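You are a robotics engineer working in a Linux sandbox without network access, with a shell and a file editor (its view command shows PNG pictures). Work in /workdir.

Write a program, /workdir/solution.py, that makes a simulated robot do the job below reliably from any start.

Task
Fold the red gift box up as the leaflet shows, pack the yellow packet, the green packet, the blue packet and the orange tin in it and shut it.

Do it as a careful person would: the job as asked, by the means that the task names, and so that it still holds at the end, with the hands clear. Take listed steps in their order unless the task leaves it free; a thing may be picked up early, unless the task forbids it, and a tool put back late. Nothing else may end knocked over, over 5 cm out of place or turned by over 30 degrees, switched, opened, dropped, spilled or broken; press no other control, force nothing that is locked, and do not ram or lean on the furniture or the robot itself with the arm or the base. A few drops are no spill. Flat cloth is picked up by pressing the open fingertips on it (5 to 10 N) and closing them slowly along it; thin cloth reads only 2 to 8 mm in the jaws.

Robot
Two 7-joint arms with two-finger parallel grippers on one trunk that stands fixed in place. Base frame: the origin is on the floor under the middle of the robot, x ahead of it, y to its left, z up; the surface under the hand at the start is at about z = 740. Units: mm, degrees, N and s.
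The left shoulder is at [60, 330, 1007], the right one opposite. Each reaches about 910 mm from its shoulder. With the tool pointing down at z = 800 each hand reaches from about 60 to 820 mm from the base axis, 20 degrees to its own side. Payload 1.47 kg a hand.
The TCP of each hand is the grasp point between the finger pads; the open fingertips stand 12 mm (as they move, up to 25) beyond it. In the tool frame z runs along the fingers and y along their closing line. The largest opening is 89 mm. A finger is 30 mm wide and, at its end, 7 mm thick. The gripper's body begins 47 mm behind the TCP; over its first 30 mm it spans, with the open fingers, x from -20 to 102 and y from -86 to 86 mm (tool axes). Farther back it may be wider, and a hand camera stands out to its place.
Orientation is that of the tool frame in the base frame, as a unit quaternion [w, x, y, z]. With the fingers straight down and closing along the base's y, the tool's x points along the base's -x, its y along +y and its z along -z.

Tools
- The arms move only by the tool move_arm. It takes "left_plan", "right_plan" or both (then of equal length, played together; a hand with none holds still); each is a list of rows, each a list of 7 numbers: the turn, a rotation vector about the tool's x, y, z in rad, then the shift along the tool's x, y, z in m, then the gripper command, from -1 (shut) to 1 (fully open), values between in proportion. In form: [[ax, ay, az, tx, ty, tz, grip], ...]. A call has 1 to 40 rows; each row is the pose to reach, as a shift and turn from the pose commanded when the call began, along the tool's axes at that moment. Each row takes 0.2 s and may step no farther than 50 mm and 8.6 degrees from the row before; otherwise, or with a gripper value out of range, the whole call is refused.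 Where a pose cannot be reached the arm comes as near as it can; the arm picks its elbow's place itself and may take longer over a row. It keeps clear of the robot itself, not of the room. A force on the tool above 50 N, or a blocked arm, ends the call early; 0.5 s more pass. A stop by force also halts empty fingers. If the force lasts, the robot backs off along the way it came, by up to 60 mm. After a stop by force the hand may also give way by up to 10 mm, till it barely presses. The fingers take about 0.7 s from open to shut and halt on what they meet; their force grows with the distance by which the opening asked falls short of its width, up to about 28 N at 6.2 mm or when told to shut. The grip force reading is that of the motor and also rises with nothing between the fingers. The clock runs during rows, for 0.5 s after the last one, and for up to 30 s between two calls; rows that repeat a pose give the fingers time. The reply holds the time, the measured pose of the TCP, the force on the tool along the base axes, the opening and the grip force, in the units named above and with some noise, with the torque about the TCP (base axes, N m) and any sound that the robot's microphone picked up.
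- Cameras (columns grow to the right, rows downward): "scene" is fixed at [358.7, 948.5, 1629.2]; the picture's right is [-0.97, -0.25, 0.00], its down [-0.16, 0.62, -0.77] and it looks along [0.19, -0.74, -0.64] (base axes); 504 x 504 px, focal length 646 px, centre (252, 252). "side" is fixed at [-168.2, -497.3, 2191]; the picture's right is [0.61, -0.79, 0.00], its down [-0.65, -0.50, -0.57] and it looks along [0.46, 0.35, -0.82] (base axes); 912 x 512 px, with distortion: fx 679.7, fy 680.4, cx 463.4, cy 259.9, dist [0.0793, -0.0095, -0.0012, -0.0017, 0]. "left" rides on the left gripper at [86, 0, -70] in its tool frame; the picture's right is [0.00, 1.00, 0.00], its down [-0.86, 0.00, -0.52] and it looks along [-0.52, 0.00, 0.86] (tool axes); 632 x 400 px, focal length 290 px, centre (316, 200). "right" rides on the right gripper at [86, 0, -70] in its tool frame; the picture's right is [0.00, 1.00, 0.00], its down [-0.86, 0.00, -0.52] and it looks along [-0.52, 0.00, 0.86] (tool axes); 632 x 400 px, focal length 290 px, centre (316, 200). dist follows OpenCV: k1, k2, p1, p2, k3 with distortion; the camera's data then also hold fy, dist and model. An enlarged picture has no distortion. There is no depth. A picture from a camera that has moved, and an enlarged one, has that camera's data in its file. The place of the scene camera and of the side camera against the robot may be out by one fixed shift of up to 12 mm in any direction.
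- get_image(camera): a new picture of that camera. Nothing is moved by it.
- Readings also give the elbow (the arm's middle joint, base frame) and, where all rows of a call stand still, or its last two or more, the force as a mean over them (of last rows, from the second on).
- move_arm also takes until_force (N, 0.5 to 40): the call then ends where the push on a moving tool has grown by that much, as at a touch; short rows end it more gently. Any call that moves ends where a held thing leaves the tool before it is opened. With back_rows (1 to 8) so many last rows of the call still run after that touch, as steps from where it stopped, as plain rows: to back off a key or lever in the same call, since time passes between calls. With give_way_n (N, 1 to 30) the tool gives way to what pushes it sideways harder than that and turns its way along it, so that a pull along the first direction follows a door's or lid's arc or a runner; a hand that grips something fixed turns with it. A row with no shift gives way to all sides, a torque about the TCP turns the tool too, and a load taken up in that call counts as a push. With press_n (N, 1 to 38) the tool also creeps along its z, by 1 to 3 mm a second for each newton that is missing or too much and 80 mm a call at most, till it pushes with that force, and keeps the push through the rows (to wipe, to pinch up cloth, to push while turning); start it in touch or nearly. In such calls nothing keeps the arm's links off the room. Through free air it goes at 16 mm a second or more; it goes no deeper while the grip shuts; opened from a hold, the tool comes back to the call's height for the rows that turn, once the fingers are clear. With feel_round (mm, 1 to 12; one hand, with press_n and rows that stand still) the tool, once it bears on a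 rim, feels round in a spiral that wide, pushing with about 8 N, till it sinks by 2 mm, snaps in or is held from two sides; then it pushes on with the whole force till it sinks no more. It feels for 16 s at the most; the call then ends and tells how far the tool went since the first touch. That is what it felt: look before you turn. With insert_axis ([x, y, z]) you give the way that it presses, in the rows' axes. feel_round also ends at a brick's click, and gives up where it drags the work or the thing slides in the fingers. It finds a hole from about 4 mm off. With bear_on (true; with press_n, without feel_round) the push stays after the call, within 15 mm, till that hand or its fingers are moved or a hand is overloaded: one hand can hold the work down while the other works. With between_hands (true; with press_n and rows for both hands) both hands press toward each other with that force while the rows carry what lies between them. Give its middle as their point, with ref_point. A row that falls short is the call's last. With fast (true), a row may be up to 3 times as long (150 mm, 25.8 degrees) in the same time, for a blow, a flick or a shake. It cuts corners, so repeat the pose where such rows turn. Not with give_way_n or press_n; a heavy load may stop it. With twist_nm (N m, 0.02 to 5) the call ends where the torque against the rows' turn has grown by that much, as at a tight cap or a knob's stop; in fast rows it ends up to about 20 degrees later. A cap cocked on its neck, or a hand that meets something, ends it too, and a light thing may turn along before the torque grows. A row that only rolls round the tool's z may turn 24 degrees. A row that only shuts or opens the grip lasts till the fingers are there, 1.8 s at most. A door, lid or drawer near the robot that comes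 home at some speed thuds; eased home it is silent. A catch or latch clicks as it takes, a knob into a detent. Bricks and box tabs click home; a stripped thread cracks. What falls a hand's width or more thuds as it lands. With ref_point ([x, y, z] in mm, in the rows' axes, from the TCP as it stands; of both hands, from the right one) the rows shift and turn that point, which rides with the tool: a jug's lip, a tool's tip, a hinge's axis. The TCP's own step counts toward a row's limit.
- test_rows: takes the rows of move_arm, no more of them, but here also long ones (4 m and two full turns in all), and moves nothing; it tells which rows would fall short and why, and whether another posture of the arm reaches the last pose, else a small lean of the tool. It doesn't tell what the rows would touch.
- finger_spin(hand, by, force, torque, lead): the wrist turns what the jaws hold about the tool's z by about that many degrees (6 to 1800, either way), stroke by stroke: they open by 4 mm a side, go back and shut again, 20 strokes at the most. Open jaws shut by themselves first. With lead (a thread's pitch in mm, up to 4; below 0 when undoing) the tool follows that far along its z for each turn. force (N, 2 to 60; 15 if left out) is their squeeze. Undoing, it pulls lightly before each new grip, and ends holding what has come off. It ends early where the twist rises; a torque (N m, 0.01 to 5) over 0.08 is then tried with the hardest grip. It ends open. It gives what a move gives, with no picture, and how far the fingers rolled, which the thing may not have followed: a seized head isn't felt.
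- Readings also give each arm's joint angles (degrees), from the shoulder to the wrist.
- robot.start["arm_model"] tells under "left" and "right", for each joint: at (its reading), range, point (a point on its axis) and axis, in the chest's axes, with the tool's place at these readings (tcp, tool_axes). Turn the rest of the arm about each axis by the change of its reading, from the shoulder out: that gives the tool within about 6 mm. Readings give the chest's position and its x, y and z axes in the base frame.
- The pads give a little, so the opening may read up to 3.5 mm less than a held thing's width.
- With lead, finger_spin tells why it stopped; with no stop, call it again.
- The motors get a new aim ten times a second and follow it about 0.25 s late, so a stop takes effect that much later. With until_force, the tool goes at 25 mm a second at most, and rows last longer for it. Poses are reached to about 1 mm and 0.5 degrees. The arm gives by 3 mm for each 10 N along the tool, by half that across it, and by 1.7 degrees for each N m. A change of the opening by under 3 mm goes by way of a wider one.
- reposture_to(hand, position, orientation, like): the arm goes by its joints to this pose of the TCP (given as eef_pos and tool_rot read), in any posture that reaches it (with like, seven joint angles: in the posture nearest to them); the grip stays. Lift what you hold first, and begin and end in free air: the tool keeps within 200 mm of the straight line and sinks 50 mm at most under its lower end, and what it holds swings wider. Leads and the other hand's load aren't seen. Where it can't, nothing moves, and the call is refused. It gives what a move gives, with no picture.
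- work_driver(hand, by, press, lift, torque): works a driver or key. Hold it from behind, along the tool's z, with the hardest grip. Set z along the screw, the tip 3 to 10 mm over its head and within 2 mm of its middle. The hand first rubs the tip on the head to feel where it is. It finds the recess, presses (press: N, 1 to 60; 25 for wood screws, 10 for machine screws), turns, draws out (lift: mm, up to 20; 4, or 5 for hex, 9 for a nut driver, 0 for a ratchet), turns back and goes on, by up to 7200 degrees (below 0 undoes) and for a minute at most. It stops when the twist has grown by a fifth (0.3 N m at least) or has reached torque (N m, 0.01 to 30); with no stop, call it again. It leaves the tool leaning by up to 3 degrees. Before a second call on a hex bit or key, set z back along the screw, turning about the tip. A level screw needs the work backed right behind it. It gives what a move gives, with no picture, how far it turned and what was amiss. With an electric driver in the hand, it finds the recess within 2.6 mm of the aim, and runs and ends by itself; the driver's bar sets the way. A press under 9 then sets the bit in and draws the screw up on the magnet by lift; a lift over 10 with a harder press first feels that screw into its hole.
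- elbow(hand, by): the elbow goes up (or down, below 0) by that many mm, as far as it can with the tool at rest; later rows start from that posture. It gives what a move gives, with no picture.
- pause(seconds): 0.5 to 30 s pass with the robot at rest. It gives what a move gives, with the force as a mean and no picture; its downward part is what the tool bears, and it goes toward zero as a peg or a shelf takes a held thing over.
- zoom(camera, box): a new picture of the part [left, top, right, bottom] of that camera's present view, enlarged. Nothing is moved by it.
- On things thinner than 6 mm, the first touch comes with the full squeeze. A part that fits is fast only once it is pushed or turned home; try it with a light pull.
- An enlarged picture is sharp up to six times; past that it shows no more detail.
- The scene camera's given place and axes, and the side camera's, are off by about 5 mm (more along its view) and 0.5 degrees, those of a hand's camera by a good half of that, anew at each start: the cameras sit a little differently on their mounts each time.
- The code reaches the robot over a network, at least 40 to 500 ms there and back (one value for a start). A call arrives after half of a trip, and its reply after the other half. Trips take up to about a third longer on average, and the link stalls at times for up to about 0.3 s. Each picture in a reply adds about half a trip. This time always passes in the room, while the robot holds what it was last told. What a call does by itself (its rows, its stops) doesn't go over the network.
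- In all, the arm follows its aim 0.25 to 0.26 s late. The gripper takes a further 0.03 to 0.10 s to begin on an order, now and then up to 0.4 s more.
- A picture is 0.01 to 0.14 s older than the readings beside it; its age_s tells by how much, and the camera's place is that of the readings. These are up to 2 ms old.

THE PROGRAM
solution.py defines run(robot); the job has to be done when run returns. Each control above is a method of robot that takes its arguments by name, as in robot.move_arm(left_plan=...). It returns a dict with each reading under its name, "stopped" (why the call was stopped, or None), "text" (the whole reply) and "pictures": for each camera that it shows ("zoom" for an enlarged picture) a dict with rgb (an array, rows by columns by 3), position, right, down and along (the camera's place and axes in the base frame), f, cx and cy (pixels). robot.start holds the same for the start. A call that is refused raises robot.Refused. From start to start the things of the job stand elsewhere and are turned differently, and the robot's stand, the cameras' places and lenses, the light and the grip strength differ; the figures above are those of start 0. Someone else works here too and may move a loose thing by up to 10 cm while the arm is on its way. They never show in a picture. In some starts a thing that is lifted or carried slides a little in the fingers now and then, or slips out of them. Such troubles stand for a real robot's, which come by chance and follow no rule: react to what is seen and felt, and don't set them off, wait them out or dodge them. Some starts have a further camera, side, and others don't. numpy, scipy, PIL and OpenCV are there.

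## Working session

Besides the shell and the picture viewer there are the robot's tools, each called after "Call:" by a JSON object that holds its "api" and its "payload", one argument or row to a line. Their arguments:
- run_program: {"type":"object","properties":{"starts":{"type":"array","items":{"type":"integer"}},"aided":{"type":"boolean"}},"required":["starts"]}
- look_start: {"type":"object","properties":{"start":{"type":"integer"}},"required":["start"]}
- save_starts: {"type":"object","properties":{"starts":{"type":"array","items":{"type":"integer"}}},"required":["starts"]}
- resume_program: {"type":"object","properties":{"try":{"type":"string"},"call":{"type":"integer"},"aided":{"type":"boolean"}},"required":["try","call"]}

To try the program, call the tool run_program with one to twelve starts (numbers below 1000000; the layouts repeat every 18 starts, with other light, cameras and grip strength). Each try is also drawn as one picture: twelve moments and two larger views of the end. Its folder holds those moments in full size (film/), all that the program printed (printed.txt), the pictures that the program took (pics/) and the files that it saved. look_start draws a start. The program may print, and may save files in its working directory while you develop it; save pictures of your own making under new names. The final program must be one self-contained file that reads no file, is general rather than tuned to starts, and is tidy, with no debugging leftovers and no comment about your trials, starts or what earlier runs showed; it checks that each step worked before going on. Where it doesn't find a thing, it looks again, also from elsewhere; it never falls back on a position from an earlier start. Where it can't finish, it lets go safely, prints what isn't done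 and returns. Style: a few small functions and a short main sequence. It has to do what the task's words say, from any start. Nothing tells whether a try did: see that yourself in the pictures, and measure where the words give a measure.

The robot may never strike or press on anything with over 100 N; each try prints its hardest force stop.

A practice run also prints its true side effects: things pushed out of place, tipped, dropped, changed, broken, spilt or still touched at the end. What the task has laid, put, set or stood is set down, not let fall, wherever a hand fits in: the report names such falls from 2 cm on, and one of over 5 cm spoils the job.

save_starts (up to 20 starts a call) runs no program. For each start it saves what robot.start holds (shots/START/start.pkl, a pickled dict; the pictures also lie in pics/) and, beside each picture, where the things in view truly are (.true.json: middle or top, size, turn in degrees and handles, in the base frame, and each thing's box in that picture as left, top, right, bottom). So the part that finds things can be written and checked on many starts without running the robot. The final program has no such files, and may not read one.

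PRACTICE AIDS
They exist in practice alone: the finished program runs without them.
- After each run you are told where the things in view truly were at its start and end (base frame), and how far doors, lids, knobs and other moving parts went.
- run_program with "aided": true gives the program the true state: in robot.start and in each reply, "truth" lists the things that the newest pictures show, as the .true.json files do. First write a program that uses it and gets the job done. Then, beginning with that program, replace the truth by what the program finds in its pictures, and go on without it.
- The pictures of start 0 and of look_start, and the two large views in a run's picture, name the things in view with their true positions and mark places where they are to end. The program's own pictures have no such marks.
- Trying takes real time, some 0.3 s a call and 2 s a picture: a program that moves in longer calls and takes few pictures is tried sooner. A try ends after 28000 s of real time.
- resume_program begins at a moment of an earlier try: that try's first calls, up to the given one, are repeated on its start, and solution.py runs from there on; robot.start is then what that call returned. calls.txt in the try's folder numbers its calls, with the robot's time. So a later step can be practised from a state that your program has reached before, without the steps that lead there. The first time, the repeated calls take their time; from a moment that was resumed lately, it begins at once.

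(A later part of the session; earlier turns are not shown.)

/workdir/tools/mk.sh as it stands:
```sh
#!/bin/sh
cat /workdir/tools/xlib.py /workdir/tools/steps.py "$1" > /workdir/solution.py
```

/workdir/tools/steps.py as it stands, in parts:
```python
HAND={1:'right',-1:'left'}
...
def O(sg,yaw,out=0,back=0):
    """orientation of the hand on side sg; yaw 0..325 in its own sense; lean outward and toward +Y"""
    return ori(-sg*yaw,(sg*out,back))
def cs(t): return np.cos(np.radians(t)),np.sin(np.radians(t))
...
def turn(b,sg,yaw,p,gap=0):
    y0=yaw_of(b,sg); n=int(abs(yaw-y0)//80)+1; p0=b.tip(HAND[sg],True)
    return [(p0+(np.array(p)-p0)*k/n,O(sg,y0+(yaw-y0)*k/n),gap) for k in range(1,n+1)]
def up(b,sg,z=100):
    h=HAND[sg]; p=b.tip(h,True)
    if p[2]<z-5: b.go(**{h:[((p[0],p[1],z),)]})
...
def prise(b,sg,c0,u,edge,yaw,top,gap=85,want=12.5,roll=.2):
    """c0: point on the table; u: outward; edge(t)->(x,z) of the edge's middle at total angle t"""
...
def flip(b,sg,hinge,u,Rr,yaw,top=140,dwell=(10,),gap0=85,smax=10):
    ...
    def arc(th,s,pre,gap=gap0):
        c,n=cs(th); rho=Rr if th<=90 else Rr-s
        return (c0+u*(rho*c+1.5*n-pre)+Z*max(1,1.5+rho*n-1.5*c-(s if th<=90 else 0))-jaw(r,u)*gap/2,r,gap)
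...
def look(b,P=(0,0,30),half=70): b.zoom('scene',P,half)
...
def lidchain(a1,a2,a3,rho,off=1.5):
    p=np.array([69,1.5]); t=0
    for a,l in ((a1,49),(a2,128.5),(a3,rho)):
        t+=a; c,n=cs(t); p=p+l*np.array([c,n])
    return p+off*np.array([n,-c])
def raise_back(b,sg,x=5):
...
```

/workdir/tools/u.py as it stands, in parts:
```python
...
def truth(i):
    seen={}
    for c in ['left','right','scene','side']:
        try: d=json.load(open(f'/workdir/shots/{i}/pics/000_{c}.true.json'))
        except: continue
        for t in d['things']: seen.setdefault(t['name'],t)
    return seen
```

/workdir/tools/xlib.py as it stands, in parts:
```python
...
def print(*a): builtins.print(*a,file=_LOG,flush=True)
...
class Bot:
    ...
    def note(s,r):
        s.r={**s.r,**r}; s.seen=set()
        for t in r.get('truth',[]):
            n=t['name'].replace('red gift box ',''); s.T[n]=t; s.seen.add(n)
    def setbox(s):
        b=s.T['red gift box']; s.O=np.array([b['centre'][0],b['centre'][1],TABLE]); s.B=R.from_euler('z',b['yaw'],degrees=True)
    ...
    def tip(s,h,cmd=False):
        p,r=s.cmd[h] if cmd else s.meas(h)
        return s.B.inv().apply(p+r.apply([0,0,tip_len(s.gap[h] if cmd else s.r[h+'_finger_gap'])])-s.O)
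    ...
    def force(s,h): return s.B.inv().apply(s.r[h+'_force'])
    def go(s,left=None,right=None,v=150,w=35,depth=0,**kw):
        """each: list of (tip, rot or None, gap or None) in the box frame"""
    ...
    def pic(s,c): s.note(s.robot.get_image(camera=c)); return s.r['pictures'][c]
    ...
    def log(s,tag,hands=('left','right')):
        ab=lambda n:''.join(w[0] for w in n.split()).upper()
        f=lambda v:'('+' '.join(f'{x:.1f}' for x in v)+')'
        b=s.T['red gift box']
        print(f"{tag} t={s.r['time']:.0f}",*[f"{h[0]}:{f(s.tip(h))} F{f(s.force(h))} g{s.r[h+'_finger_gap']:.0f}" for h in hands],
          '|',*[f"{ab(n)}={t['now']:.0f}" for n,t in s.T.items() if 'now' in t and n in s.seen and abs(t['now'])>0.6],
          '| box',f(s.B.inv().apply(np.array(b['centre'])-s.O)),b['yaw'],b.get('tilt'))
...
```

```bash
cd /workdir; cat tools/steps.py; cat exp/e6.py; cat exp/e8.py; cat tools/u.py; cat tools/mont.py; tail -60 runs/029_start0/calls.txt | cut -c1-150
```

```text
HAND={1:'right',-1:'left'}
Z=np.array([0,0,1.])
def O(sg,yaw,out=0,back=0):
    """orientation of the hand on side sg; yaw 0..325 in its own sense; lean outward and toward +Y"""
    return ori(-sg*yaw,(sg*out,back))
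def cs(t): return np.cos(np.radians(t)),np.sin(np.radians(t))
def jaw(r,toward):
    ax=r.apply([0,1,0]); return ax*np.sign(ax@toward)
def yaw_of(b,sg):
    x=b.rot(HAND[sg]).apply([1,0,0]); a=np.degrees(np.arctan2(x[0],-x[1]))*-sg
    return (a+30)%360-30
def turn(b,sg,yaw,p,gap=0):
    y0=yaw_of(b,sg); n=int(abs(yaw-y0)//80)+1; p0=b.tip(HAND[sg],True)
    return [(p0+(np.array(p)-p0)*k/n,O(sg,y0+(yaw-y0)*k/n),gap) for k in range(1,n+1)]
def up(b,sg,z=100):
    h=HAND[sg]; p=b.tip(h,True)
    if p[2]<z-5: b.go(**{h:[((p[0],p[1],z),)]})
def park(b,sg,yaw=None,gap=None):
    up(b,sg,110); b.go(**{HAND[sg]:turn(b,sg,yaw if yaw is not None else yaw_of(b,sg),(sg*170,-20,150),gap)},w=42)
def hold(b,sg,x,y,out=8,back=0,yaw=270,n=30):
    h=HAND[sg]; up(b,sg); r=O(sg,yaw,out,back)
    b.go(**{h:turn(b,sg,yaw,(x,y,100))+[((x,y,10+15*np.sin(np.radians(out))),r)]},w=42)
    b.go(**{h:[((x,y,-5),)]},v=15,until_force=3)
    b.go(**{h:[(None,)]*4},press_n=n,bear_on=True)
    for k in range(2):
        f=b.force(h); f[2]=0
        if np.linalg.norm(f)<2.5: break
        b.go(**{h:[(b.tip(h,True)+f*.7,)]*4},press_n=n,bear_on=True)
    b.log('hold',(h,)); b.setbox()
def prise(b,sg,c0,u,edge,yaw,top,gap=85,want=12.5,roll=.2):
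    """c0: point on the table; u: outward; edge(t)->(x,z) of the edge's middle at total angle t"""
    h=HAND[sg]; H=(h,); go=lambda p,**k:b.go(**{h:p},**k); ax=np.cross(u,Z)
    def P(x,z,lean=0):
        r=R.from_rotvec(ax*np.radians(lean-3.6*85/gap))*O(sg,yaw)
        return (c0+u*x+Z*z-jaw(r,u)*gap/2,r,gap)
    def lift(t,pre):
        c,n=cs(t); x,z=edge(t); return P(x-pre*c,max(-3,z-1.5-.7*pre*n),roll*t)
    def push(t):
        c,n=cs(t); f=b.force(h); return f@u*c+f[2]*n
    x0=edge(0)[0]
    for attempt in range(4):
        up(b,sg,40 if attempt else 100); go(turn(b,sg,yaw,P(x0+8,40 if attempt else 100)[0],gap)+[P(x0+8,4)],w=42)
        go([P(x0+8,-5)],v=10,until_force=2)
        pre=8; go([P(x0+6,-3),P(x0-pre,-3)],v=25)
        for k in range(3):
            if abs(push(0)-want)<2: break
            pre+=np.clip((want-push(0))/1.1,-3,5); go([P(x0-pre,-3)],v=25)
        f0=push(0); go([lift(t,pre) for t in range(4,21,4)],v=25); f1=push(14)
        if f1>3:
            pre+=np.clip((want-1-f1)/1.1,-2,4); go([lift(t,pre) for t in range(20,top+1,5)],v=25)
        b.log(f'prise pre={pre:.1f} f0={f0:.1f} f1={f1:.1f} f2={push(top):.1f}',H)
        if push(top)>2.5: break
    go([lift(t,0) for t in range(top-5,14,-10)]+[P(x0+8,edge(15)[1]-5)],v=60); b.log('prised',H)
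def flip(b,sg,hinge,u,Rr,yaw,top=140,dwell=(10,),gap0=85,smax=10):
    h=HAND[sg]; H=(h,); go=lambda p,**k:b.go(**{h:p},**k)
    u=np.array([*u,0.]); c0=np.array([*hinge,0]); r=R.from_rotvec(np.cross(u,Z)*np.radians(-3))*O(sg,yaw)
    def arc(th,s,pre,gap=gap0):
        c,n=cs(th); rho=Rr if th<=90 else Rr-s
        return (c0+u*(rho*c+1.5*n-pre)+Z*max(1,1.5+rho*n-1.5*c-(s if th<=90 else 0))-jaw(r,u)*gap/2,r,gap)
    prise(b,sg,c0,u,lambda t:(Rr*cs(t)[0],1.5+Rr*cs(t)[1]),yaw,45,gap0)
    g=lambda t: np.interp(t,[60,110],[gap0,35])
    go([arc(10,8,-8)]+[arc(t,np.interp(t,[15,90],[8,smax]),np.interp(t,[15,50],[4,1]),g(t)) for t in [*range(15,60,5),*range(60,top+1,10)]],v=50); b.log('top',H)
    for i,d in enumerate(dwell):
        if i: go([arc(t,smax,1,g(t)) for t in range(70,top+1,10)],v=80)
        b.note(b.robot.pause(seconds=d)); b.log('dwelt',H)
        go([arc(t,smax,-2,g(t)) for t in range(top-10,59,-10)],v=80); b.log('released',H)
    up(b,sg)
def fold_side(b,sg,dwell=(25,)): flip(b,sg,(sg*101.5,0),(sg,0),49,180,140,dwell)
def fold_ear(b,sg,end,top=150,dwell=4,nudge=True):
    h=HAND[sg]; H=(h,); go=lambda p,**k:b.go(**{h:p},**k); r=O(sg,270)
    def P(ps,extra=0,z=24,rho=40):
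        c,n=cs(ps); k=16.5+extra
        return ((sg*(103-rho*n+k*c),end*(66+rho*c+k*n),z),r,0)
    up(b,sg); go(turn(b,sg,270,P(0,14,100)[0])+[P(0,14)],w=42)
    go([P(t) for t in range(0,91,15)],v=60); b.log('ear90',H)
    go([P(t) for t in np.linspace(100,top,5)],v=60); b.log('ear top',H)
    b.note(b.robot.pause(seconds=dwell))
    go([P(t) for t in np.linspace(top,60,7)],v=80); b.log('ear done',H)
    if nudge:
        go([P(20),((sg*135,end*70,30),),((sg*132,end*40,30),)]); go([((sg*116,end*40,30),)],v=30); b.log('nudge',H)
        go([((sg*132,end*40,30),)],v=40); b.log('nudged',H)
    up(b,sg)
def look(b,P=(0,0,30),half=70): b.zoom('scene',P,half)
def chain(a1,a2,a3,rho,off=1.5):
    p=np.array([-69,1.5]); t=0
    for a,l in ((a1,49),(a2,7),(a3,rho)):
        t+=a; c,n=cs(t); p=p+l*np.array([-c,n])
    return p+off*np.array([-n,-c])
def lift_chain(b,sg,x=15,top=80):
    def edge(t):
        y,z=chain(0,t*.52,t*.48,46.5,0); return -y,z
    prise(b,sg,np.array([sg*x,0,0.]),np.array([0,-1.,0]),edge,270,top,want=11,roll=.3)
def roll(b,sg,x=25):
    h=HAND[sg]; H=(h,); go=lambda p,**k:b.go(**{h:p},**k)
    def Bp(a1,a2,a3,lean,gap,rho=34,off=5.5):
        r=O(sg,270,0,lean); j=jaw(r,[0,1,0]); y,z=chain(a1,a2,a3,rho,off)
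        pad=np.array([sg*x,y,z])-j*3.5+r.apply([0,0,3.5])
        if gap<0: gap=(pad[1]+70.5)/j[1]-gap-1
        return (pad-j*gap/2,r,gap)
    up(b,sg,60); go(turn(b,sg,270,(sg*x,-195,60))+[((sg*x,-190,10),O(sg,270,0,-20),0)],w=42)
    go([Bp(a,np.interp(a,[0,15,90],[14,25,30]),np.interp(a,[0,15,90],[14,25,30]),-20,0,off=np.interp(a,[0,40],[12,5.5])) for a in range(0,41,10)]+
       [Bp(a,30,30,-20,g) for a,g in ((50,10),(60,25),(70,40),(83,55))],v=50); b.log('83',H)
    go([Bp(84,38,38,-20,-22),Bp(84,46,45,-20,-20),Bp(84,53,52,-20,-16),Bp(85,58,56,-20,-10)],v=40); b.log('200',H)
    go([Bp(87,64,61,-17,-2)],v=40); b.log('212',H)
    go([Bp(89,71,67,-14,-1)],v=40); b.log('227',H)
    go([Bp(90,78,75,-8,-1)],v=30); b.log('243',H)
    go([Bp(90,85,82,-4,-1),Bp(90,90,90,0,-1,off=5)],v=30); b.log('270',H)
    go([(None,None,8)]+[(None,)]*2); b.log('pinch',H)
    o=HAND[-sg]; up(b,-sg,90); r=O(-sg,270,22); b.go(**{o:[((-sg*72,-64,90),r,0),((-sg*72,-64,66),r,0)]})
    b.go(**{o:[((-sg*72,-64,50),)]},v=15,until_force=3); b.log('touch')
    for n in (15,25,36):
        b.go(**{o:[(None,)]*6},press_n=n); b.log(f'press {n}')
    go([(None,None,0)]+[(None,)]*2); b.log('squeeze',H); up(b,-sg)
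    go([(None,None,30)]); up(b,sg); b.log('rolled',H)
def grab_front(b,sg,x=25):
    h=HAND[sg]; up(b,sg); b.go(**{h:turn(b,sg,270,(sg*x,-65.5,100),36)+[((sg*x,-65.5,25),)]},w=42); b.go(**{h:[(None,None,0),(None,),(None,)]}); b.log('grabbed',(h,))
def slide(b,sg,xy,yaw):
    h=HAND[sg]; p,r=b.tip(h,True),b.rot(h); b.O=np.array([*xy,TABLE]); b.B=R.from_euler('z',yaw,degrees=True)
    b.go(**{h:[(p,r)]},v=60,w=20); b.log('slid',(h,)); b.setbox()
def let_go(b,sg):
    b.go(**{HAND[sg]:[(None,None,36),(None,)]}); up(b,sg)
def lidchain(a1,a2,a3,rho,off=1.5):
    p=np.array([69,1.5]); t=0
    for a,l in ((a1,49),(a2,128.5),(a3,rho)):
        t+=a; c,n=cs(t); p=p+l*np.array([c,n])
    return p+off*np.array([n,-c])
def raise_back(b,sg,x=5):
    h=HAND[sg]; H=(h,); go=lambda p,**k:b.go(**{h:p},**k); Y=np.array([0,1.,0])
    prise(b,sg,np.array([sg*x,246.5,0]),Y,lambda t:(41.5*cs(t)[0],1.5+41.5*cs(t)[1]),270,80,roll=.25)
    r=O(sg,270,0,0)
    def A(a1,a2,a3,gap,extra=0,s=11):
        T=a1+a2+a3; y,z=lidchain(a1,a2,a3,41.5 if T<=90 else 41.5-s); z-=s if T<=90 else 0
        return (np.array([sg*x,y+extra,z])-jaw(r,Y)*gap/2,r,gap)
    go([A(0,0,40,85,8),A(0,0,55,85),A(0,0,65,85)]+[A(a,np.interp(a,[0,20],[0,10]),65,85) for a in (3,6,10,15,20,25,30)],v=50); b.log('30',H)
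    go([A(a,12,np.interp(a,[30,60],[65,55]),np.interp(a,[30,70],[85,20])) for a in range(40,91,10)]+[A(90,17,55,20)],v=80); b.log('90',H)
    b.note(b.robot.pause(seconds=8))
    go([A(a,8,45,20,5) for a in range(85,39,-10)],v=100); p=b.tip(h,True); go([(p+[0,0,90],)]); b.log('raised',H)
def run(robot):
    b=Bot(robot)
    park(b,1,180,85)
    hold(b,-1,-55,0,back=6); fold_side(b,1,(15,15,30)); park(b,-1,180,85)
    hold(b,1,55,0,back=6); look(b); fold_side(b,-1,(30,)); fold_ear(b,-1,-1); park(b,1,270,0)
    hold(b,-1,-62,25,out=10,back=18,n=30); look(b); fold_ear(b,1,-1); b.setbox(); lift_chain(b,1); b.setbox(); roll(b,1); park(b,1); park(b,-1); look(b); b.log('end')
def run(robot):
    b=Bot(robot); b.log('start'); grab_front(b,1); slide(b,1,(440,150),-90); look(b); fold_ear(b,-1,1,nudge=False); let_go(b,1); park(b,1,270,0)
    hold(b,-1,-55,-15,out=15); fold_ear(b,1,1,nudge=False); park(b,-1,270,85)
    hold(b,1,55,-15,out=15); look(b,(0,100,50),110); raise_back(b,-1); b.go(left=[((-200,100,280),)]); look(b,(0,100,80),110); b.log('end')
import json,pickle,numpy as np,cv2
from PIL import Image
def loadpic(path):
    d=json.load(open(path.replace('.png','.json'))); d['rgb']=np.array(Image.open(path).convert('RGB')); return d
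def project(c,P):
    P=np.asarray(P,float)-np.array(c['position'])
    x=P@np.array(c['right']);y=P@np.array(c['down']);z=P@np.array(c['along'])
    x=x/z;y=y/z
    if c.get('dist') is not None:
        k1,k2,p1,p2,k3=c['dist'];r2=x*x+y*y;k=1+k1*r2+k2*r2*r2+k3*r2**3
        x,y=x*k+2*p1*x*y+p2*(r2+2*x*x),y*k+p1*(r2+2*y*y)+2*p2*x*y
    u=c['cx']+c['f']*x-0.5;v=c['cy']+c.get('fy',c['f'])*y-0.5
    return np.stack([np.where(z>0,u,-1),np.where(z>0,v,-1)],-1)
def ortho(c,ctr,yaw,xr,yr,s,z=743):
    xs=np.arange(xr[0],xr[1],1/s);ys=np.arange(yr[1],yr[0],-1/s)
    X,Y=np.meshgrid(xs,ys);a=np.radians(yaw)
    P=np.stack([ctr[0]+X*np.cos(a)-Y*np.sin(a),ctr[1]+X*np.sin(a)+Y*np.cos(a),0*X+z],-1)
    uv=project(c,P).astype(np.float32)
    return cv2.remap(c['rgb'],uv[...,0],uv[...,1],cv2.INTER_LINEAR)
def truth(i):
    seen={}
    for c in ['left','right','scene','side']:
        try: d=json.load(open(f'/workdir/shots/{i}/pics/000_{c}.true.json'))
        except: continue
        for t in d['things']: seen.setdefault(t['name'],t)
    return seen
import sys,glob,os
from PIL import Image,ImageDraw
a=sys.argv[1:]
d=sorted(glob.glob('/workdir/runs/*'))[-1]
cols=2; W=632; rot=False
while a and a[0].startswith('-'):
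    o=a.pop(0)
    if o=='-r': d=glob.glob('/workdir/runs/%03d_*'%int(a.pop(0)))[0]
    if o=='-c': cols=int(a.pop(0))
    if o=='-w': W=int(a.pop(0))
    if o=='-u': rot=True
fs=[f for f in sorted(glob.glob(d+'/pics/*.png')) if not os.path.basename(f).startswith('000')]
if a and a[0]=='film': fs=sorted(glob.glob(d+'/film/*.png')); a=a[1:]
if a: fs=[fs[int(i)] for i in a]
ims=[]
for f in fs:
    im=Image.open(f).convert('RGB')
    if rot: im=im.rotate(180)
    im=im.point(lambda v:int(255*(v/255)**0.75))
    im=im.resize((W,int(im.height*W/im.width)),Image.LANCZOS); ImageDraw.Draw(im).text((3,3),os.path.basename(f),fill='yellow'); ims.append(im)
rows=[ims[i:i+cols] for i in range(0,len(ims),cols)]
out=Image.new('RGB',(W*min(cols,len(ims)),sum(max(i.height for i in r) for r in rows))); y=0
for r in rows:
    for k,i in enumerate(r): out.paste(i,(k*W,y))
    y+=max(i.height for i in r)
out.save('/workdir/pics/m.png'); print(d,len(fs),out.size)
116 304.8 s move_arm
117 306.8 s move_arm
118 308.0 s move_arm
119 308.8 s move_arm
120 310.7 s move_arm
121 312.7 s move_arm
122 314.1 s move_arm
123 315.6 s move_arm
124 317.0 s move_arm
125 319.3 s move_arm
126 321.5 s move_arm
127 323.1 s move_arm
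128 327.8 s pause
129 329.8 s move_arm
130 331.0 s move_arm
131 332.6 s move_arm
132 334.0 s move_arm
133 336.1 s move_arm
134 337.6 s move_arm
135 339.0 s move_arm
136 339.1 s zoom
137 342.8 s move_arm
138 344.0 s move_arm
139 345.4 s move_arm
140 346.2 s move_arm
141 347.1 s move_arm
142 347.9 s move_arm
143 349.5 s move_arm
144 350.6 s move_arm
145 352.0 s move_arm
146 353.6 s move_arm
147 355.0 s move_arm
148 355.8 s move_arm
149 356.6 s move_arm
150 357.4 s move_arm
151 359.0 s move_arm
152 360.2 s move_arm
153 361.6 s move_arm
154 363.0 s move_arm
155 364.4 s move_arm
156 365.2 s move_arm
157 366.1 s move_arm
158 366.9 s move_arm
159 368.5 s move_arm
160 369.5 s move_arm
161 371.0 s move_arm
162 372.5 s move_arm
163 373.9 s move_arm
164 374.7 s move_arm
165 375.5 s move_arm
166 376.3 s move_arm
167 377.9 s move_arm
168 380.3 s move_arm
169 385.1 s move_arm
170 388.8 s move_arm
171 397.4 s pause
172 400.3 s move_arm
173 401.7 s move_arm
174 403.7 s move_arm
175 403.8 s zoom
```

```bash
cd /workdir; tools/lg; ls runs/029_start0/ runs/029_start0/film runs/029_start0/pics; python tools/mont.py -r 29 -c 4 -w 400 film; ls start0/pics; ls pics
```

```text
/workdir/runs/029_start0
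start t=283 l:(-170.1 -21.9 153.5) F(-0.3 -0.2 -0.1) g0 r:(169.7 -23.2 155.2) F(-0.2 0.0 -0.3) g30 | LS=89 RS=89 LFE=90 RFE=90 WT=79 IW=100 FW=90 | box (0.0 0.0 2.0) -89.0 0
grabbed t=288 r:(23.4 -63.7 27.3) F(1.4 -0.6 3.2) g10 | LS=89 RS=89 LFE=90 RFE=90 WT=79 IW=102 FW=90 | box (-0.9 3.0 1.0) -89.0 0
slid t=290 r:(23.2 -60.8 27.2) F(0.5 1.6 5.4) g10 | LS=89 RS=89 LFE=90 RFE=90 WT=79 IW=102 FW=90 | box (-1.0 6.0 2.0) -90.0 0
ear90 t=295 l:(-62.6 79.6 23.4) F(-0.1 1.1 0.4) g0 | LS=89 RS=89 LFE=90 RFE=90 LBE=88 WT=79 IW=102 FW=90 | box (-0.0 -3.0 2.0) -91.0 0
ear top t=297 l:(-68.1 38.6 23.3) F(1.0 0.4 -0.2) g0 | LS=89 RS=89 LFE=90 RFE=90 LBE=150 WT=79 IW=102 FW=90 | box (-0.0 -3.0 1.0) -90.0 0
ear done t=304 l:(-76.5 98.8 22.2) F(0.0 0.5 -0.6) g0 | LS=89 RS=89 LFE=90 RFE=90 LBE=87 WT=79 IW=102 FW=90 | box (-0.0 -3.0 1.0) -90.0 0
hold t=317 l:(-53.5 -14.8 6.0) F(-0.5 -1.2 33.7) g0 | LS=89 RS=89 LFE=90 RFE=90 LBE=86 WT=77 IW=102 FW=90 | box (-0.0 -2.0 1.0) -90.0 0
ear90 t=322 r:(62.9 83.5 24.0) F(-0.6 0.1 -0.5) g0 | LS=89 RS=89 LFE=90 LBE=86 RBE=86 WT=77 IW=102 FW=90 | -90.0 0
ear top t=323 r:(69.9 39.9 22.9) F(0.3 0.7 -0.4) g0 | LS=89 RS=89 LFE=90 RFE=90 LBE=86 RBE=153 WT=77 IW=102 FW=90 | -90.0 0
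ear done t=330 r:(77.4 100.6 21.7) F(0.2 -0.0 -0.5) g0 | LS=89 RS=89 LFE=90 LBE=86 RBE=89 WT=77 IW=102 FW=90 | -90.0 0
   resync left [-2.5 -4.5  5.1]
   ! stopped in row 4 (right hand): the force on the tool passed its limit at 50 N (the readings are from after the stop); the commanded pose is now the me
hold t=339 r:(52.1 -11.4 6.5) F(1.4 -0.3 1.8) g0 | LS=89 RS=89 LFE=90 RFE=90 LBE=86 RBE=89 WT=77 IW=102 FW=90 | box (-4.0 0.0 1.0) -90.0 0
prise pre=23.0 f0=2.5 f1=-0.7 f2=-0.5 t=350 l:(-5.7 220.2 7.3) F(-0.7 -0.6 -0.4) g85 | RS=89 RFE=90 RBE=88 WT=77 IW=102 FW=90 | box (2.0 -23.0 2.0) -90.0 0
prise pre=23.0 f0=2.4 f1=-0.2 f2=-0.1 t=359 l:(-5.4 222.2 7.7) F(0.1 -0.2 -0.1) g85 | RS=89 RFE=90 RBE=88 WT=77 IW=102 FW=90 | box (2.0 -23.0 1.0) -90.0 0
prise pre=23.0 f0=1.8 f1=-0.3 f2=0.6 t=368 l:(-3.6 219.7 9.0) F(-1.4 -0.5 0.7) g85 | RS=89 RFE=90 RBE=88 WT=77 IW=102 FW=90 | box (2.0 -24.0 1.0) -90.0 0
prise pre=23.0 f0=1.6 f1=-0.5 f2=-0.3 t=378 l:(-4.4 222.7 9.3) F(-0.0 -0.5 -0.2) g85 | RS=89 RFE=90 RBE=88 WT=77 IW=102 FW=90 | box (2.0 -24.0 1.0) -90.0 0
prised t=380 l:(-5.5 253.5 9.5) F(1.2 -0.0 0.8) g86 | RS=89 RFE=90 RBE=88 WT=77 IW=102 FW=90 | box (2.0 -24.0 1.0) -90.0 0
30 t=385 l:(-2.2 161.0 139.5) F(-0.5 0.5 0.3) g85 | RS=89 LFE=90 RFE=90 LBE=86 RBE=88 WT=77 IW=102 FW=90 | box (2.0 -23.0 1.0) -90.0 0
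90 t=389 l:(-4.5 -4.5 184.2) F(-0.2 -0.2 0.0) g20 | LS=89 RS=89 LFE=90 RFE=90 LBE=86 RBE=88 WT=77 IW=102 FW=90 | box (2.0 -23.0 1.0) -90.0 0
raised t=402 l:(-6.3 174.9 258.9) F(-0.3 0.1 1.5) g20 | LS=89 RS=89 LFE=90 RFE=90 LBE=86 RBE=88 WT=77 IW=102 FW=90 | box (2.0 -23.0 1.0) -90.0 0
end t=404 l:(-199.9 102.3 280.8) F(-0.5 0.2 -0.4) g20 r:(56.0 -10.8 6.6) F(0.5 -0.0 1.2) g0 | LS=89 RS=89 LFE=90 RFE=90 LBE=86 RBE=88 WT=77 IW=102 FW=90 | box (2.0 -23.0 1.0) -90.0 0
175 403.8 s zoom
18:18:39
runs/029_start0/:
calls.txt
film
film.png
log.txt
pics
printed.txt
solution.py

runs/029_start0/film:
00_219s.png
01_233s.png
02_247s.png
03_261s.png
04_276s.png
05_283s.png
06_319s.png
07_338s.png
08_356s.png
09_375s.png
10_397s.png
11_404s.png

runs/029_start0/pics:
130_scene.json
130_scene.png
131_side.json
131_side.png
135_zoom.json
135_zoom.png
164_zoom.json
164_zoom.png
206_zoom.json
206_zoom.png
/workdir/runs/029_start0 12 (1600, 750)
000_left.json
000_left.png
000_right.json
000_right.png
000_scene.json
000_scene.png
000_side.json
000_side.png
lay1.png
lay2.png
leaf.png
m.png
oa.png
ob.png
```

View /workdir/pics/m.png

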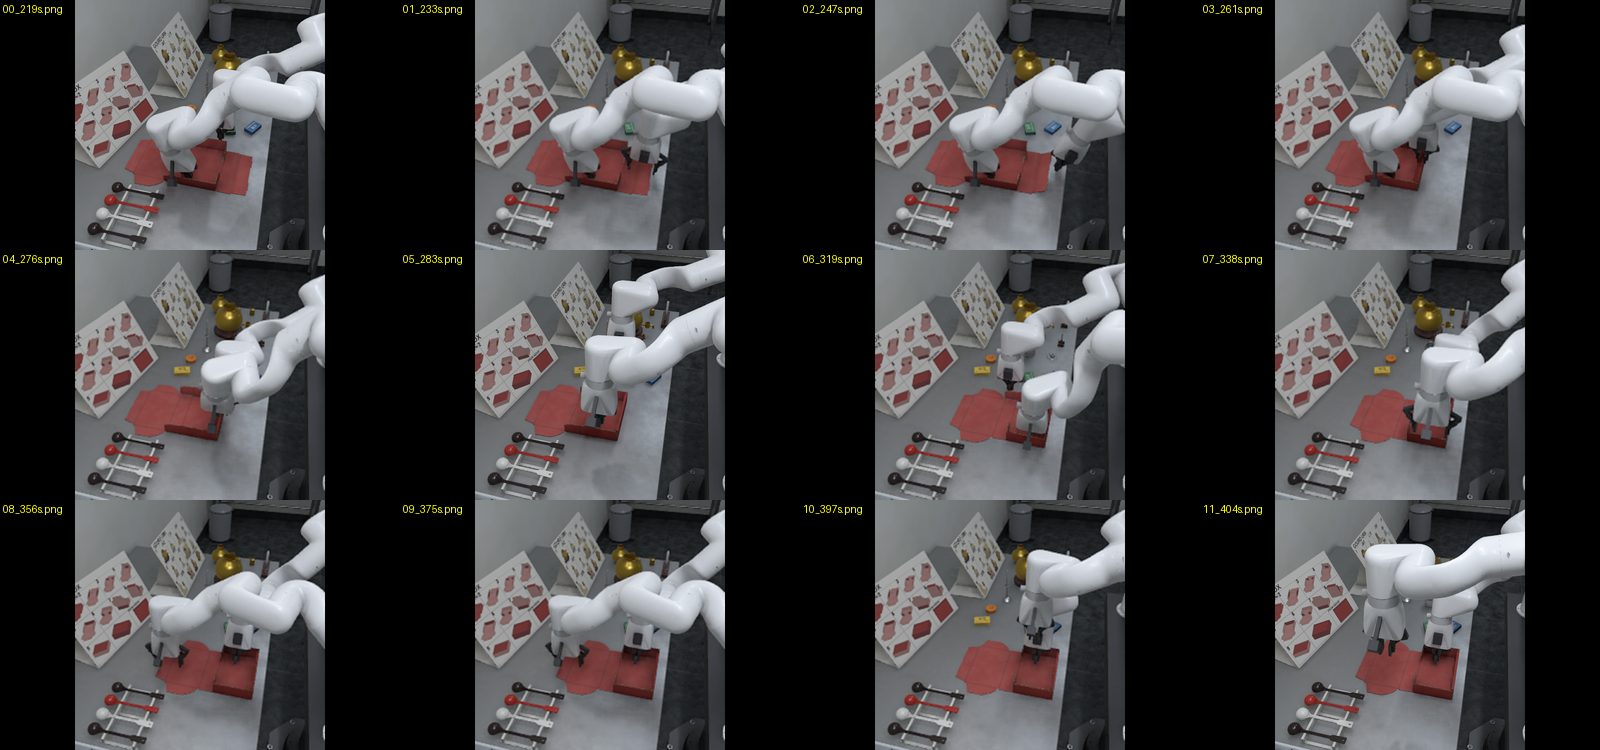

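View /workdir/start0/pics/000_scene.png

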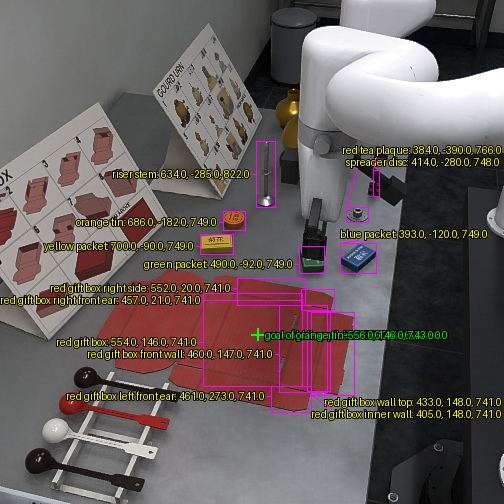

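View /workdir/pics/leaf.png

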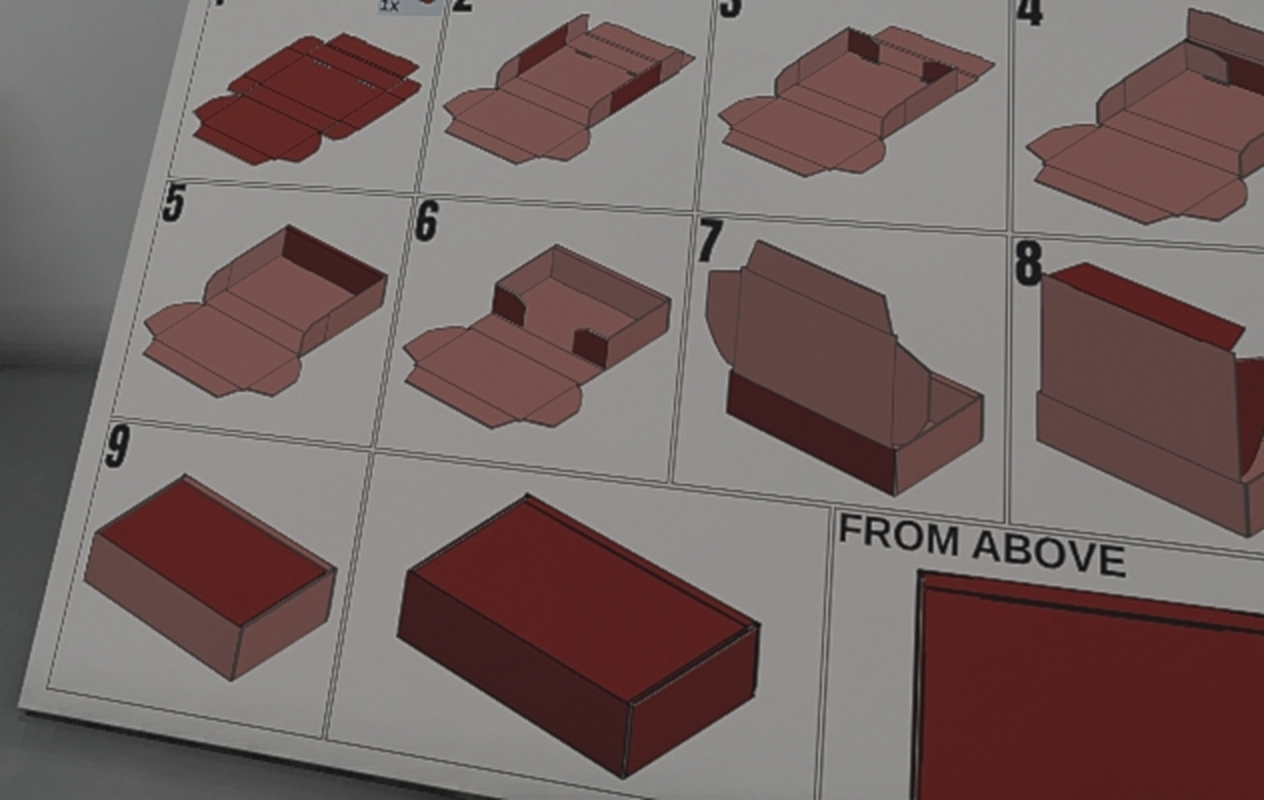

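```bash
cd /workdir; python -c "
import json
from tools.u import *
t=truth(0)
for k,v in t.items():
    if 'box' in k or 'packet' in k or 'tin' in k: print(k,{a:b for a,b in v.items() if a not in('name','box')})
"; cat runs/029_start0/printed.txt | tail -20
```

```text
red gift box {'centre': [554.0, 146.0, 741.0], 'size': [203.0, 138.0, 3.0], 'yaw': -91.0, 'tilt': 0, 'foot_top_z': [740.0, 743.0]}
yellow packet {'centre': [700.0, -90.0, 749.0], 'size': [70.0, 44.0, 18.0], 'yaw': -161.0, 'tilt': 0, 'foot_top_z': [740.0, 758.0]}
red gift box inside {'top': [556.0, 146.0, 743.0], 'size': [176.0, 101.0], 'yaw': -91.0}
green packet {'centre': [490.0, -92.0, 749.0], 'size': [70.0, 44.0, 18.0], 'yaw': -72.0, 'tilt': 0, 'foot_top_z': [740.0, 758.0]}
blue packet {'centre': [393.0, -120.0, 749.0], 'size': [70.0, 44.0, 18.0], 'yaw': 62.0, 'tilt': 0, 'foot_top_z': [740.0, 758.0]}
orange tin {'centre': [686.0, -182.0, 749.0], 'size': [50.0, 50.0, 18.0], 'yaw': 95.0, 'tilt': 0, 'foot_top_z': [740.0, 758.0]}
red gift box right front ear {'centre': [457.0, 21.0, 741.0], 'handles': [[435.0, 26.0, 741.0]], 'moves': 'turns', 'axis': [0.02, 1.0, 0.0], 'pivot': [487.0, 20.0, 741.0], 'now': -0.0, 'shut_open': [90.0, 0.0]}
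red gift box right side {'centre': [552.0, 20.0, 741.0], 'moves': 'turns', 'axis': [-1.0, 0.02, 0.0], 'pivot': [553.0, 44.0, 741.0], 'now': 0.0, 'shut_open': [90.0, 0.0]}
red gift box left front ear {'centre': [461.0, 273.0, 741.0], 'handles': [[438.0, 264.0, 741.0]], 'moves': 'turns', 'axis': [0.02, 1.0, 0.0], 'pivot': [491.0, 274.0, 741.0], 'now': -0.0, 'shut_open': [90.0, 0.0]}
red gift box wall top {'centre': [433.0, 148.0, 741.0], 'moves': 'turns', 'axis': [0.02, 1.0, 0.0], 'pivot': [436.0, 148.0, 741.0], 'now': -0.0, 'shut_open': [90.0, 0.0]}
red gift box front wall {'centre': [460.0, 147.0, 741.0], 'moves': 'turns', 'axis': [0.02, 1.0, 0.0], 'pivot': [485.0, 147.0, 741.0], 'now': -0.0, 'shut_open': [90.0, 0.0]}
red gift box inner wall {'centre': [405.0, 148.0, 741.0], 'handles': [[389.0, 148.0, 741.0]], 'moves': 'turns', 'axis': [0.02, 1.0, 0.0], 'pivot': [429.0, 148.0, 741.0], 'now': -0.0, 'shut_open': [90.0, 0.0]}
```

```bash
cd /workdir; python -c "
import json
from tools.u import *
seen={}
for i in range(18):
  for k,v in truth(i).items():
    if 'box' in k and k not in seen:
      seen[k]=v; print(i,k,{a:b for a,b in v.items() if a not in('name','box')})
"; sed -n 1,3p runs/029_start0/calls.txt; grep -n "" runs/029_start0/calls.txt | sed -n 100,140p
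```

```text
0 red gift box {'centre': [554.0, 146.0, 741.0], 'size': [203.0, 138.0, 3.0], 'yaw': -91.0, 'tilt': 0, 'foot_top_z': [740.0, 743.0]}
0 red gift box inside {'top': [556.0, 146.0, 743.0], 'size': [176.0, 101.0], 'yaw': -91.0}
0 red gift box right front ear {'centre': [457.0, 21.0, 741.0], 'handles': [[435.0, 26.0, 741.0]], 'moves': 'turns', 'axis': [0.02, 1.0, 0.0], 'pivot': [487.0, 20.0, 741.0], 'now': -0.0, 'shut_open': [90.0, 0.0]}
0 red gift box right side {'centre': [552.0, 20.0, 741.0], 'moves': 'turns', 'axis': [-1.0, 0.02, 0.0], 'pivot': [553.0, 44.0, 741.0], 'now': 0.0, 'shut_open': [90.0, 0.0]}
0 red gift box left front ear {'centre': [461.0, 273.0, 741.0], 'handles': [[438.0, 264.0, 741.0]], 'moves': 'turns', 'axis': [0.02, 1.0, 0.0], 'pivot': [491.0, 274.0, 741.0], 'now': -0.0, 'shut_open': [90.0, 0.0]}
0 red gift box wall top {'centre': [433.0, 148.0, 741.0], 'moves': 'turns', 'axis': [0.02, 1.0, 0.0], 'pivot': [436.0, 148.0, 741.0], 'now': -0.0, 'shut_open': [90.0, 0.0]}
0 red gift box front wall {'centre': [460.0, 147.0, 741.0], 'moves': 'turns', 'axis': [0.02, 1.0, 0.0], 'pivot': [485.0, 147.0, 741.0], 'now': -0.0, 'shut_open': [90.0, 0.0]}
0 red gift box inner wall {'centre': [405.0, 148.0, 741.0], 'handles': [[389.0, 148.0, 741.0]], 'moves': 'turns', 'axis': [0.02, 1.0, 0.0], 'pivot': [429.0, 148.0, 741.0], 'now': -0.0, 'shut_open': [90.0, 0.0]}
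1 red gift box left side {'centre': [521.0, 362.0, 741.0], 'moves': 'turns', 'axis': [0.98, 0.2, 0.0], 'pivot': [525.0, 338.0, 741.0], 'now': 0.0, 'shut_open': [90.0, 0.0]}
2 red gift box back wall {'centre': [450.0, 120.0, 741.0], 'moves': 'turns', 'axis': [0.98, -0.2, 0.0], 'pivot': [446.0, 96.0, 741.0], 'now': -0.0, 'shut_open': [90.0, 0.0]}
2 red gift box right back ear {'centre': [574.0, 94.0, 741.0], 'handles': [[574.0, 115.0, 741.0]], 'moves': 'turns', 'axis': [0.98, -0.2, 0.0], 'pivot': [569.0, 67.0, 741.0], 'now': 0.0, 'shut_open': [90.0, 0.0]}
2 red gift box lid {'centre': [468.0, 207.0, 741.0], 'moves': 'turns', 'axis': [0.98, -0.2, 0.0], 'pivot': [455.0, 144.0, 741.0], 'now': -0.0, 'shut_open': [90.0, 0.0]}
2 red gift box left back ear {'centre': [327.0, 145.0, 741.0], 'handles': [[341.0, 163.0, 741.0]], 'moves': 'turns', 'axis': [0.98, -0.2, 0.0], 'pivot': [321.0, 118.0, 741.0], 'now': 0.0, 'shut_open': [90.0, 0.0]}
2 red gift box right lid wing {'centre': [582.0, 186.0, 741.0], 'handles': [[599.0, 195.0, 741.0]], 'moves': 'turns', 'axis': [-0.2, -0.98, 0.0], 'pivot': [563.0, 187.0, 741.0], 'now': 0.0, 'shut_open': [90.0, 0.0]}
7 red gift box left lid wing {'centre': [704.0, 222.0, 741.0], 'handles': [[719.0, 233.0, 741.0]], 'moves': 'turns', 'axis': [0.97, -0.25, 0.0], 'pivot': [697.0, 205.0, 741.0], 'now': 0.0, 'shut_open': [90.0, 0.0]}
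14 red gift box lid flap {'centre': [340.0, 261.0, 741.0], 'handles': [[330.0, 269.0, 741.0]], 'moves': 'turns', 'axis': [0.62, 0.78, 0.0], 'pivot': [356.0, 249.0, 741.0], 'now': 0.0, 'shut_open': [90.0, 0.0]}
1 5.5 s move_arm
2 14.0 s move_arm
3 15.4 s move_arm
100:100 277.3 s move_arm
101:101 278.1 s move_arm
102:102 279.9 s move_arm
103:103 280.7 s move_arm
104:104 282.9 s move_arm
105:105 283.0 s get_image
106:106 283.2 s get_image
107:107 286.2 s move_arm
108:108 288.0 s move_arm
109:109 290.4 s move_arm
110:110 290.6 s zoom
111:111 292.4 s move_arm
112:112 295.4 s move_arm
113:113 297.0 s move_arm
114:114 301.6 s pause
115:115 303.6 s move_arm
116:116 304.8 s move_arm
117:117 306.8 s move_arm
118:118 308.0 s move_arm
119:119 308.8 s move_arm
120:120 310.7 s move_arm
121:121 312.7 s move_arm
122:122 314.1 s move_arm
123:123 315.6 s move_arm
124:124 317.0 s move_arm
125:125 319.3 s move_arm
126:126 321.5 s move_arm
127:127 323.1 s move_arm
128:128 327.8 s pause
129:129 329.8 s move_arm
130:130 331.0 s move_arm
131:131 332.6 s move_arm
132:132 334.0 s move_arm
133:133 336.1 s move_arm
134:134 337.6 s move_arm
135:135 339.0 s move_arm
136:136 339.1 s zoom
137:137 342.8 s move_arm
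138:138 344.0 s move_arm
139:139 345.4 s move_arm
140:140 346.2 s move_arm
```

```bash
cd /workdir
python - <<'E'
s=open('/workdir/tools/steps.py').read()
a=s.index('def hold('); b=s.index('def prise(')
s=s[:a]+'''def bear(b,sg,n=27):
    h=HAND[sg]
    for k in range(3):
        b.go(**{h:[(None,)]*3},press_n=n/2,bear_on=True); b.go(**{h:[(None,)]*4},press_n=n,bear_on=True)
        if b.force(h)[2]>.7*n: break
    for k in range(2):
        f=b.force(h); f[2]=0
        if np.linalg.norm(f)<2.5: break
        b.go(**{h:[(b.tip(h,True)+f*.7,)]*4},press_n=n,bear_on=True)
    b.log('hold',(h,)); b.setbox()
def hold(b,sg,x,y,out=8,back=0,yaw=270,n=27):
    h=HAND[sg]; up(b,sg); r=O(sg,yaw,out,back)
    b.go(**{h:turn(b,sg,yaw,(x,y,100))+[((x,y,10+15*np.sin(np.radians(out))),r)]},w=42)
    b.go(**{h:[((x,y,-5),)]},v=15,until_force=3); bear(b,sg,n)
'''+s[b:]
s=s.replace("def flip(b,sg,hinge,u,Rr,yaw,top=140,dwell=(10,),gap0=85,smax=10):","def flip(b,sg,hinge,u,Rr,yaw,top=140,dwell=(10,),gap0=85,smax=10,lift=True):")
s=s.replace("    prise(b,sg,c0,u,lambda t:(Rr*cs(t)[0],1.5+Rr*cs(t)[1]),yaw,45,gap0)\n","    if lift: prise(b,sg,c0,u,lambda t:(Rr*cs(t)[0],1.5+Rr*cs(t)[1]),yaw,45,gap0)\n    else: up(b,sg); go(turn(b,sg,yaw,arc(10,8,-8)[0]*[1,1,0]+Z*100,gap0),w=42)\n")
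s=s.replace("    b.note(b.robot.pause(seconds=8))\n    go([A(a,8,45","    b.pic(h); b.log('90',H)\n    go([A(a,8,45")
s+='''def lay_back(b,sg,x=55):
    h=HAND[sg]; go=lambda p,**k:b.go(**{h:p},**k)
    def A(a,off=-1.5):
        y,z=lidchain(a,0,0,-58.5,off); return ((sg*x,y,z+3),O(sg,270,10,-15*min(1,a/50)),0)
    go([((sg*x,100,250),O(sg,270,10,-15),0)]+[A(a) for a in (70,60,50,40,30,20,10,5)],v=100); b.log('laid',(h,))
    go([(A(0)[0]-Z*8,)],v=15,until_force=5); bear(b,sg)
def cam(b,sg,tag=''):
    b.pic(HAND[sg]); b.log('cam '+tag,(HAND[sg],))
'''
open('/workdir/tools/steps.py','w').write(s)
E
cat > exp/e9.py <<'E'
def run(robot):
    b=Bot(robot); b.log('start')
    hold(b,1,55,-15,out=15); raise_back(b,-1); cam(b,-1); look(b,(0,100,80),110); lay_back(b,-1); look(b,(0,100,50),110)
    b.go(right=[((55,-15,30),),((80,0,170),)],v=60); cam(b,1); look(b,(0,100,50),110); b.log('end')
E
tools/mk.sh exp/e9.py
```

```text
(no output)
```

Call:
{"api": "resume_program", "payload": {
  "try": "029_start0",
  "call": 132,
  "aided": true
}}

```text
start 0: the program ran to its end; ended at 417 s after 55 calls; force stops 0; side effects: gift lid is still touched; picture: runs/030_start0/film.png
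truly, at the start (base frame, mm): red gift box middle [554.0, 146.0, 741.0], turned -91.0 degrees; yellow packet middle [700.0, -90.0, 749.0], turned -161.0 degrees; red gift box inside top [556.0, 146.0, 743.0], turned -91.0 degrees; green packet middle [490.0, -92.0, 749.0], turned -72.0 degrees; blue packet middle [393.0, -120.0, 749.0], turned 62.0 degrees; orange tin middle [686.0, -182.0, 749.0], turned 95.0 degrees; herb basket middle [519.0, -275.0, 767.0], turned 90.0 degrees; spreader disc middle [414.0, -280.0, 748.0], turned 90.0 degrees; red gift box right front ear middle [457.0, 21.0, 741.0], turned to -0.0 degrees (shut 90.0, open 0.0); riser stem middle [634.0, -285.0, 822.0], turned 90.0 degrees; red gift box right side middle [552.0, 20.0, 741.0], turned to 0.0 degrees (shut 90.0, open 0.0); red gift box left front ear middle [461.0, 273.0, 741.0], turned to -0.0 degrees (shut 90.0, open 0.0); red gift box wall top middle [433.0, 148.0, 741.0], turned to -0.0 degrees (shut 90.0, open 0.0); red gift box front wall middle [460.0, 147.0, 741.0], turned to -0.0 degrees (shut 90.0, open 0.0); red gift box inner wall middle [405.0, 148.0, 741.0], turned to -0.0 degrees (shut 90.0, open 0.0); red tea plaque middle [384.0, -390.0, 766.0], turned -90.0 degrees
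truly, at the end (base frame, mm): red gift box middle [441.0, 155.0, 742.0], turned -89.0 degrees; yellow packet middle [700.0, -90.0, 749.0], turned -161.0 degrees; red gift box inside top [443.0, 155.0, 743.0], turned -89.0 degrees; green packet middle [490.0, -92.0, 749.0], turned -72.0 degrees; blue packet middle [393.0, -120.0, 749.0], turned 62.0 degrees; orange tin middle [686.0, -182.0, 749.0], turned 95.0 degrees; red gift box lid middle [623.0, 158.0, 741.0], turned to 0.0 degrees (shut 90.0, open 0.0); red gift box left lid wing middle [624.0, 273.0, 741.0], turned to 0.3 degrees (shut 90.0, open 0.0); red gift box lid flap middle [703.0, 159.0, 754.0], turned to 38.1 degrees (shut 90.0, open 0.0); red gift box back wall middle [535.0, 156.0, 742.0], turned to -0.1 degrees (shut 90.0, open 0.0); red gift box left back ear middle [507.0, 230.0, 767.0], turned to 86.3 degrees (shut 90.0, open 0.0); red gift box right side middle [443.0, 53.0, 766.0], turned to 88.7 degrees (shut 90.0, open 0.0); red gift box right lid wing middle [628.0, 42.0, 742.0], turned to 0.1 degrees (shut 90.0, open 0.0); brown dosing spoon middle [734.0, 333.0, 774.0], turned 0.0 degrees; red gift box wall top middle [375.0, 154.0, 791.0], turned to 76.9 degrees (shut 90.0, open 0.0); red gift box right back ear middle [509.0, 81.0, 767.0], turned to 87.6 degrees (shut 90.0, open 0.0)
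truly, parts that move: red gift box right front ear turns from 90 (shut) to 0 (open) degrees: -0 at the start, -0 to -0 on the way, -0 at the end; red gift box right side turns from 90 (shut) to 0 (open) degrees: 0 at the start, 0 to 88.9 on the way, 88.7 at the end; red gift box left front ear turns from 90 (shut) to 0 (open) degrees: -0 at the start, -0 to 89.6 on the way, 89.6 at the end; red gift box wall top turns from 90 (shut) to 0 (open) degrees: -0 at the start, -0 to 79.1 on the way, 76.9 at the end; red gift box front wall turns from 90 (shut) to 0 (open) degrees: -0 at the start, -0 to 89.9 on the way, 89.6 at the end; red gift box inner wall turns from 90 (shut) to 0 (open) degrees: -0 at the start, -0 to 102.1 on the way, 102.1 at the end; red gift box left side turns from 90 (shut) to 0 (open) degrees: 88.9 at the start, 88.7 to 88.9 on the way, 88.7 at the end; red gift box left back ear turns from 90 (shut) to 0 (open) degrees: -0.2 at the start, -0.2 to 150.2 on the way, 86.3 at the end
```

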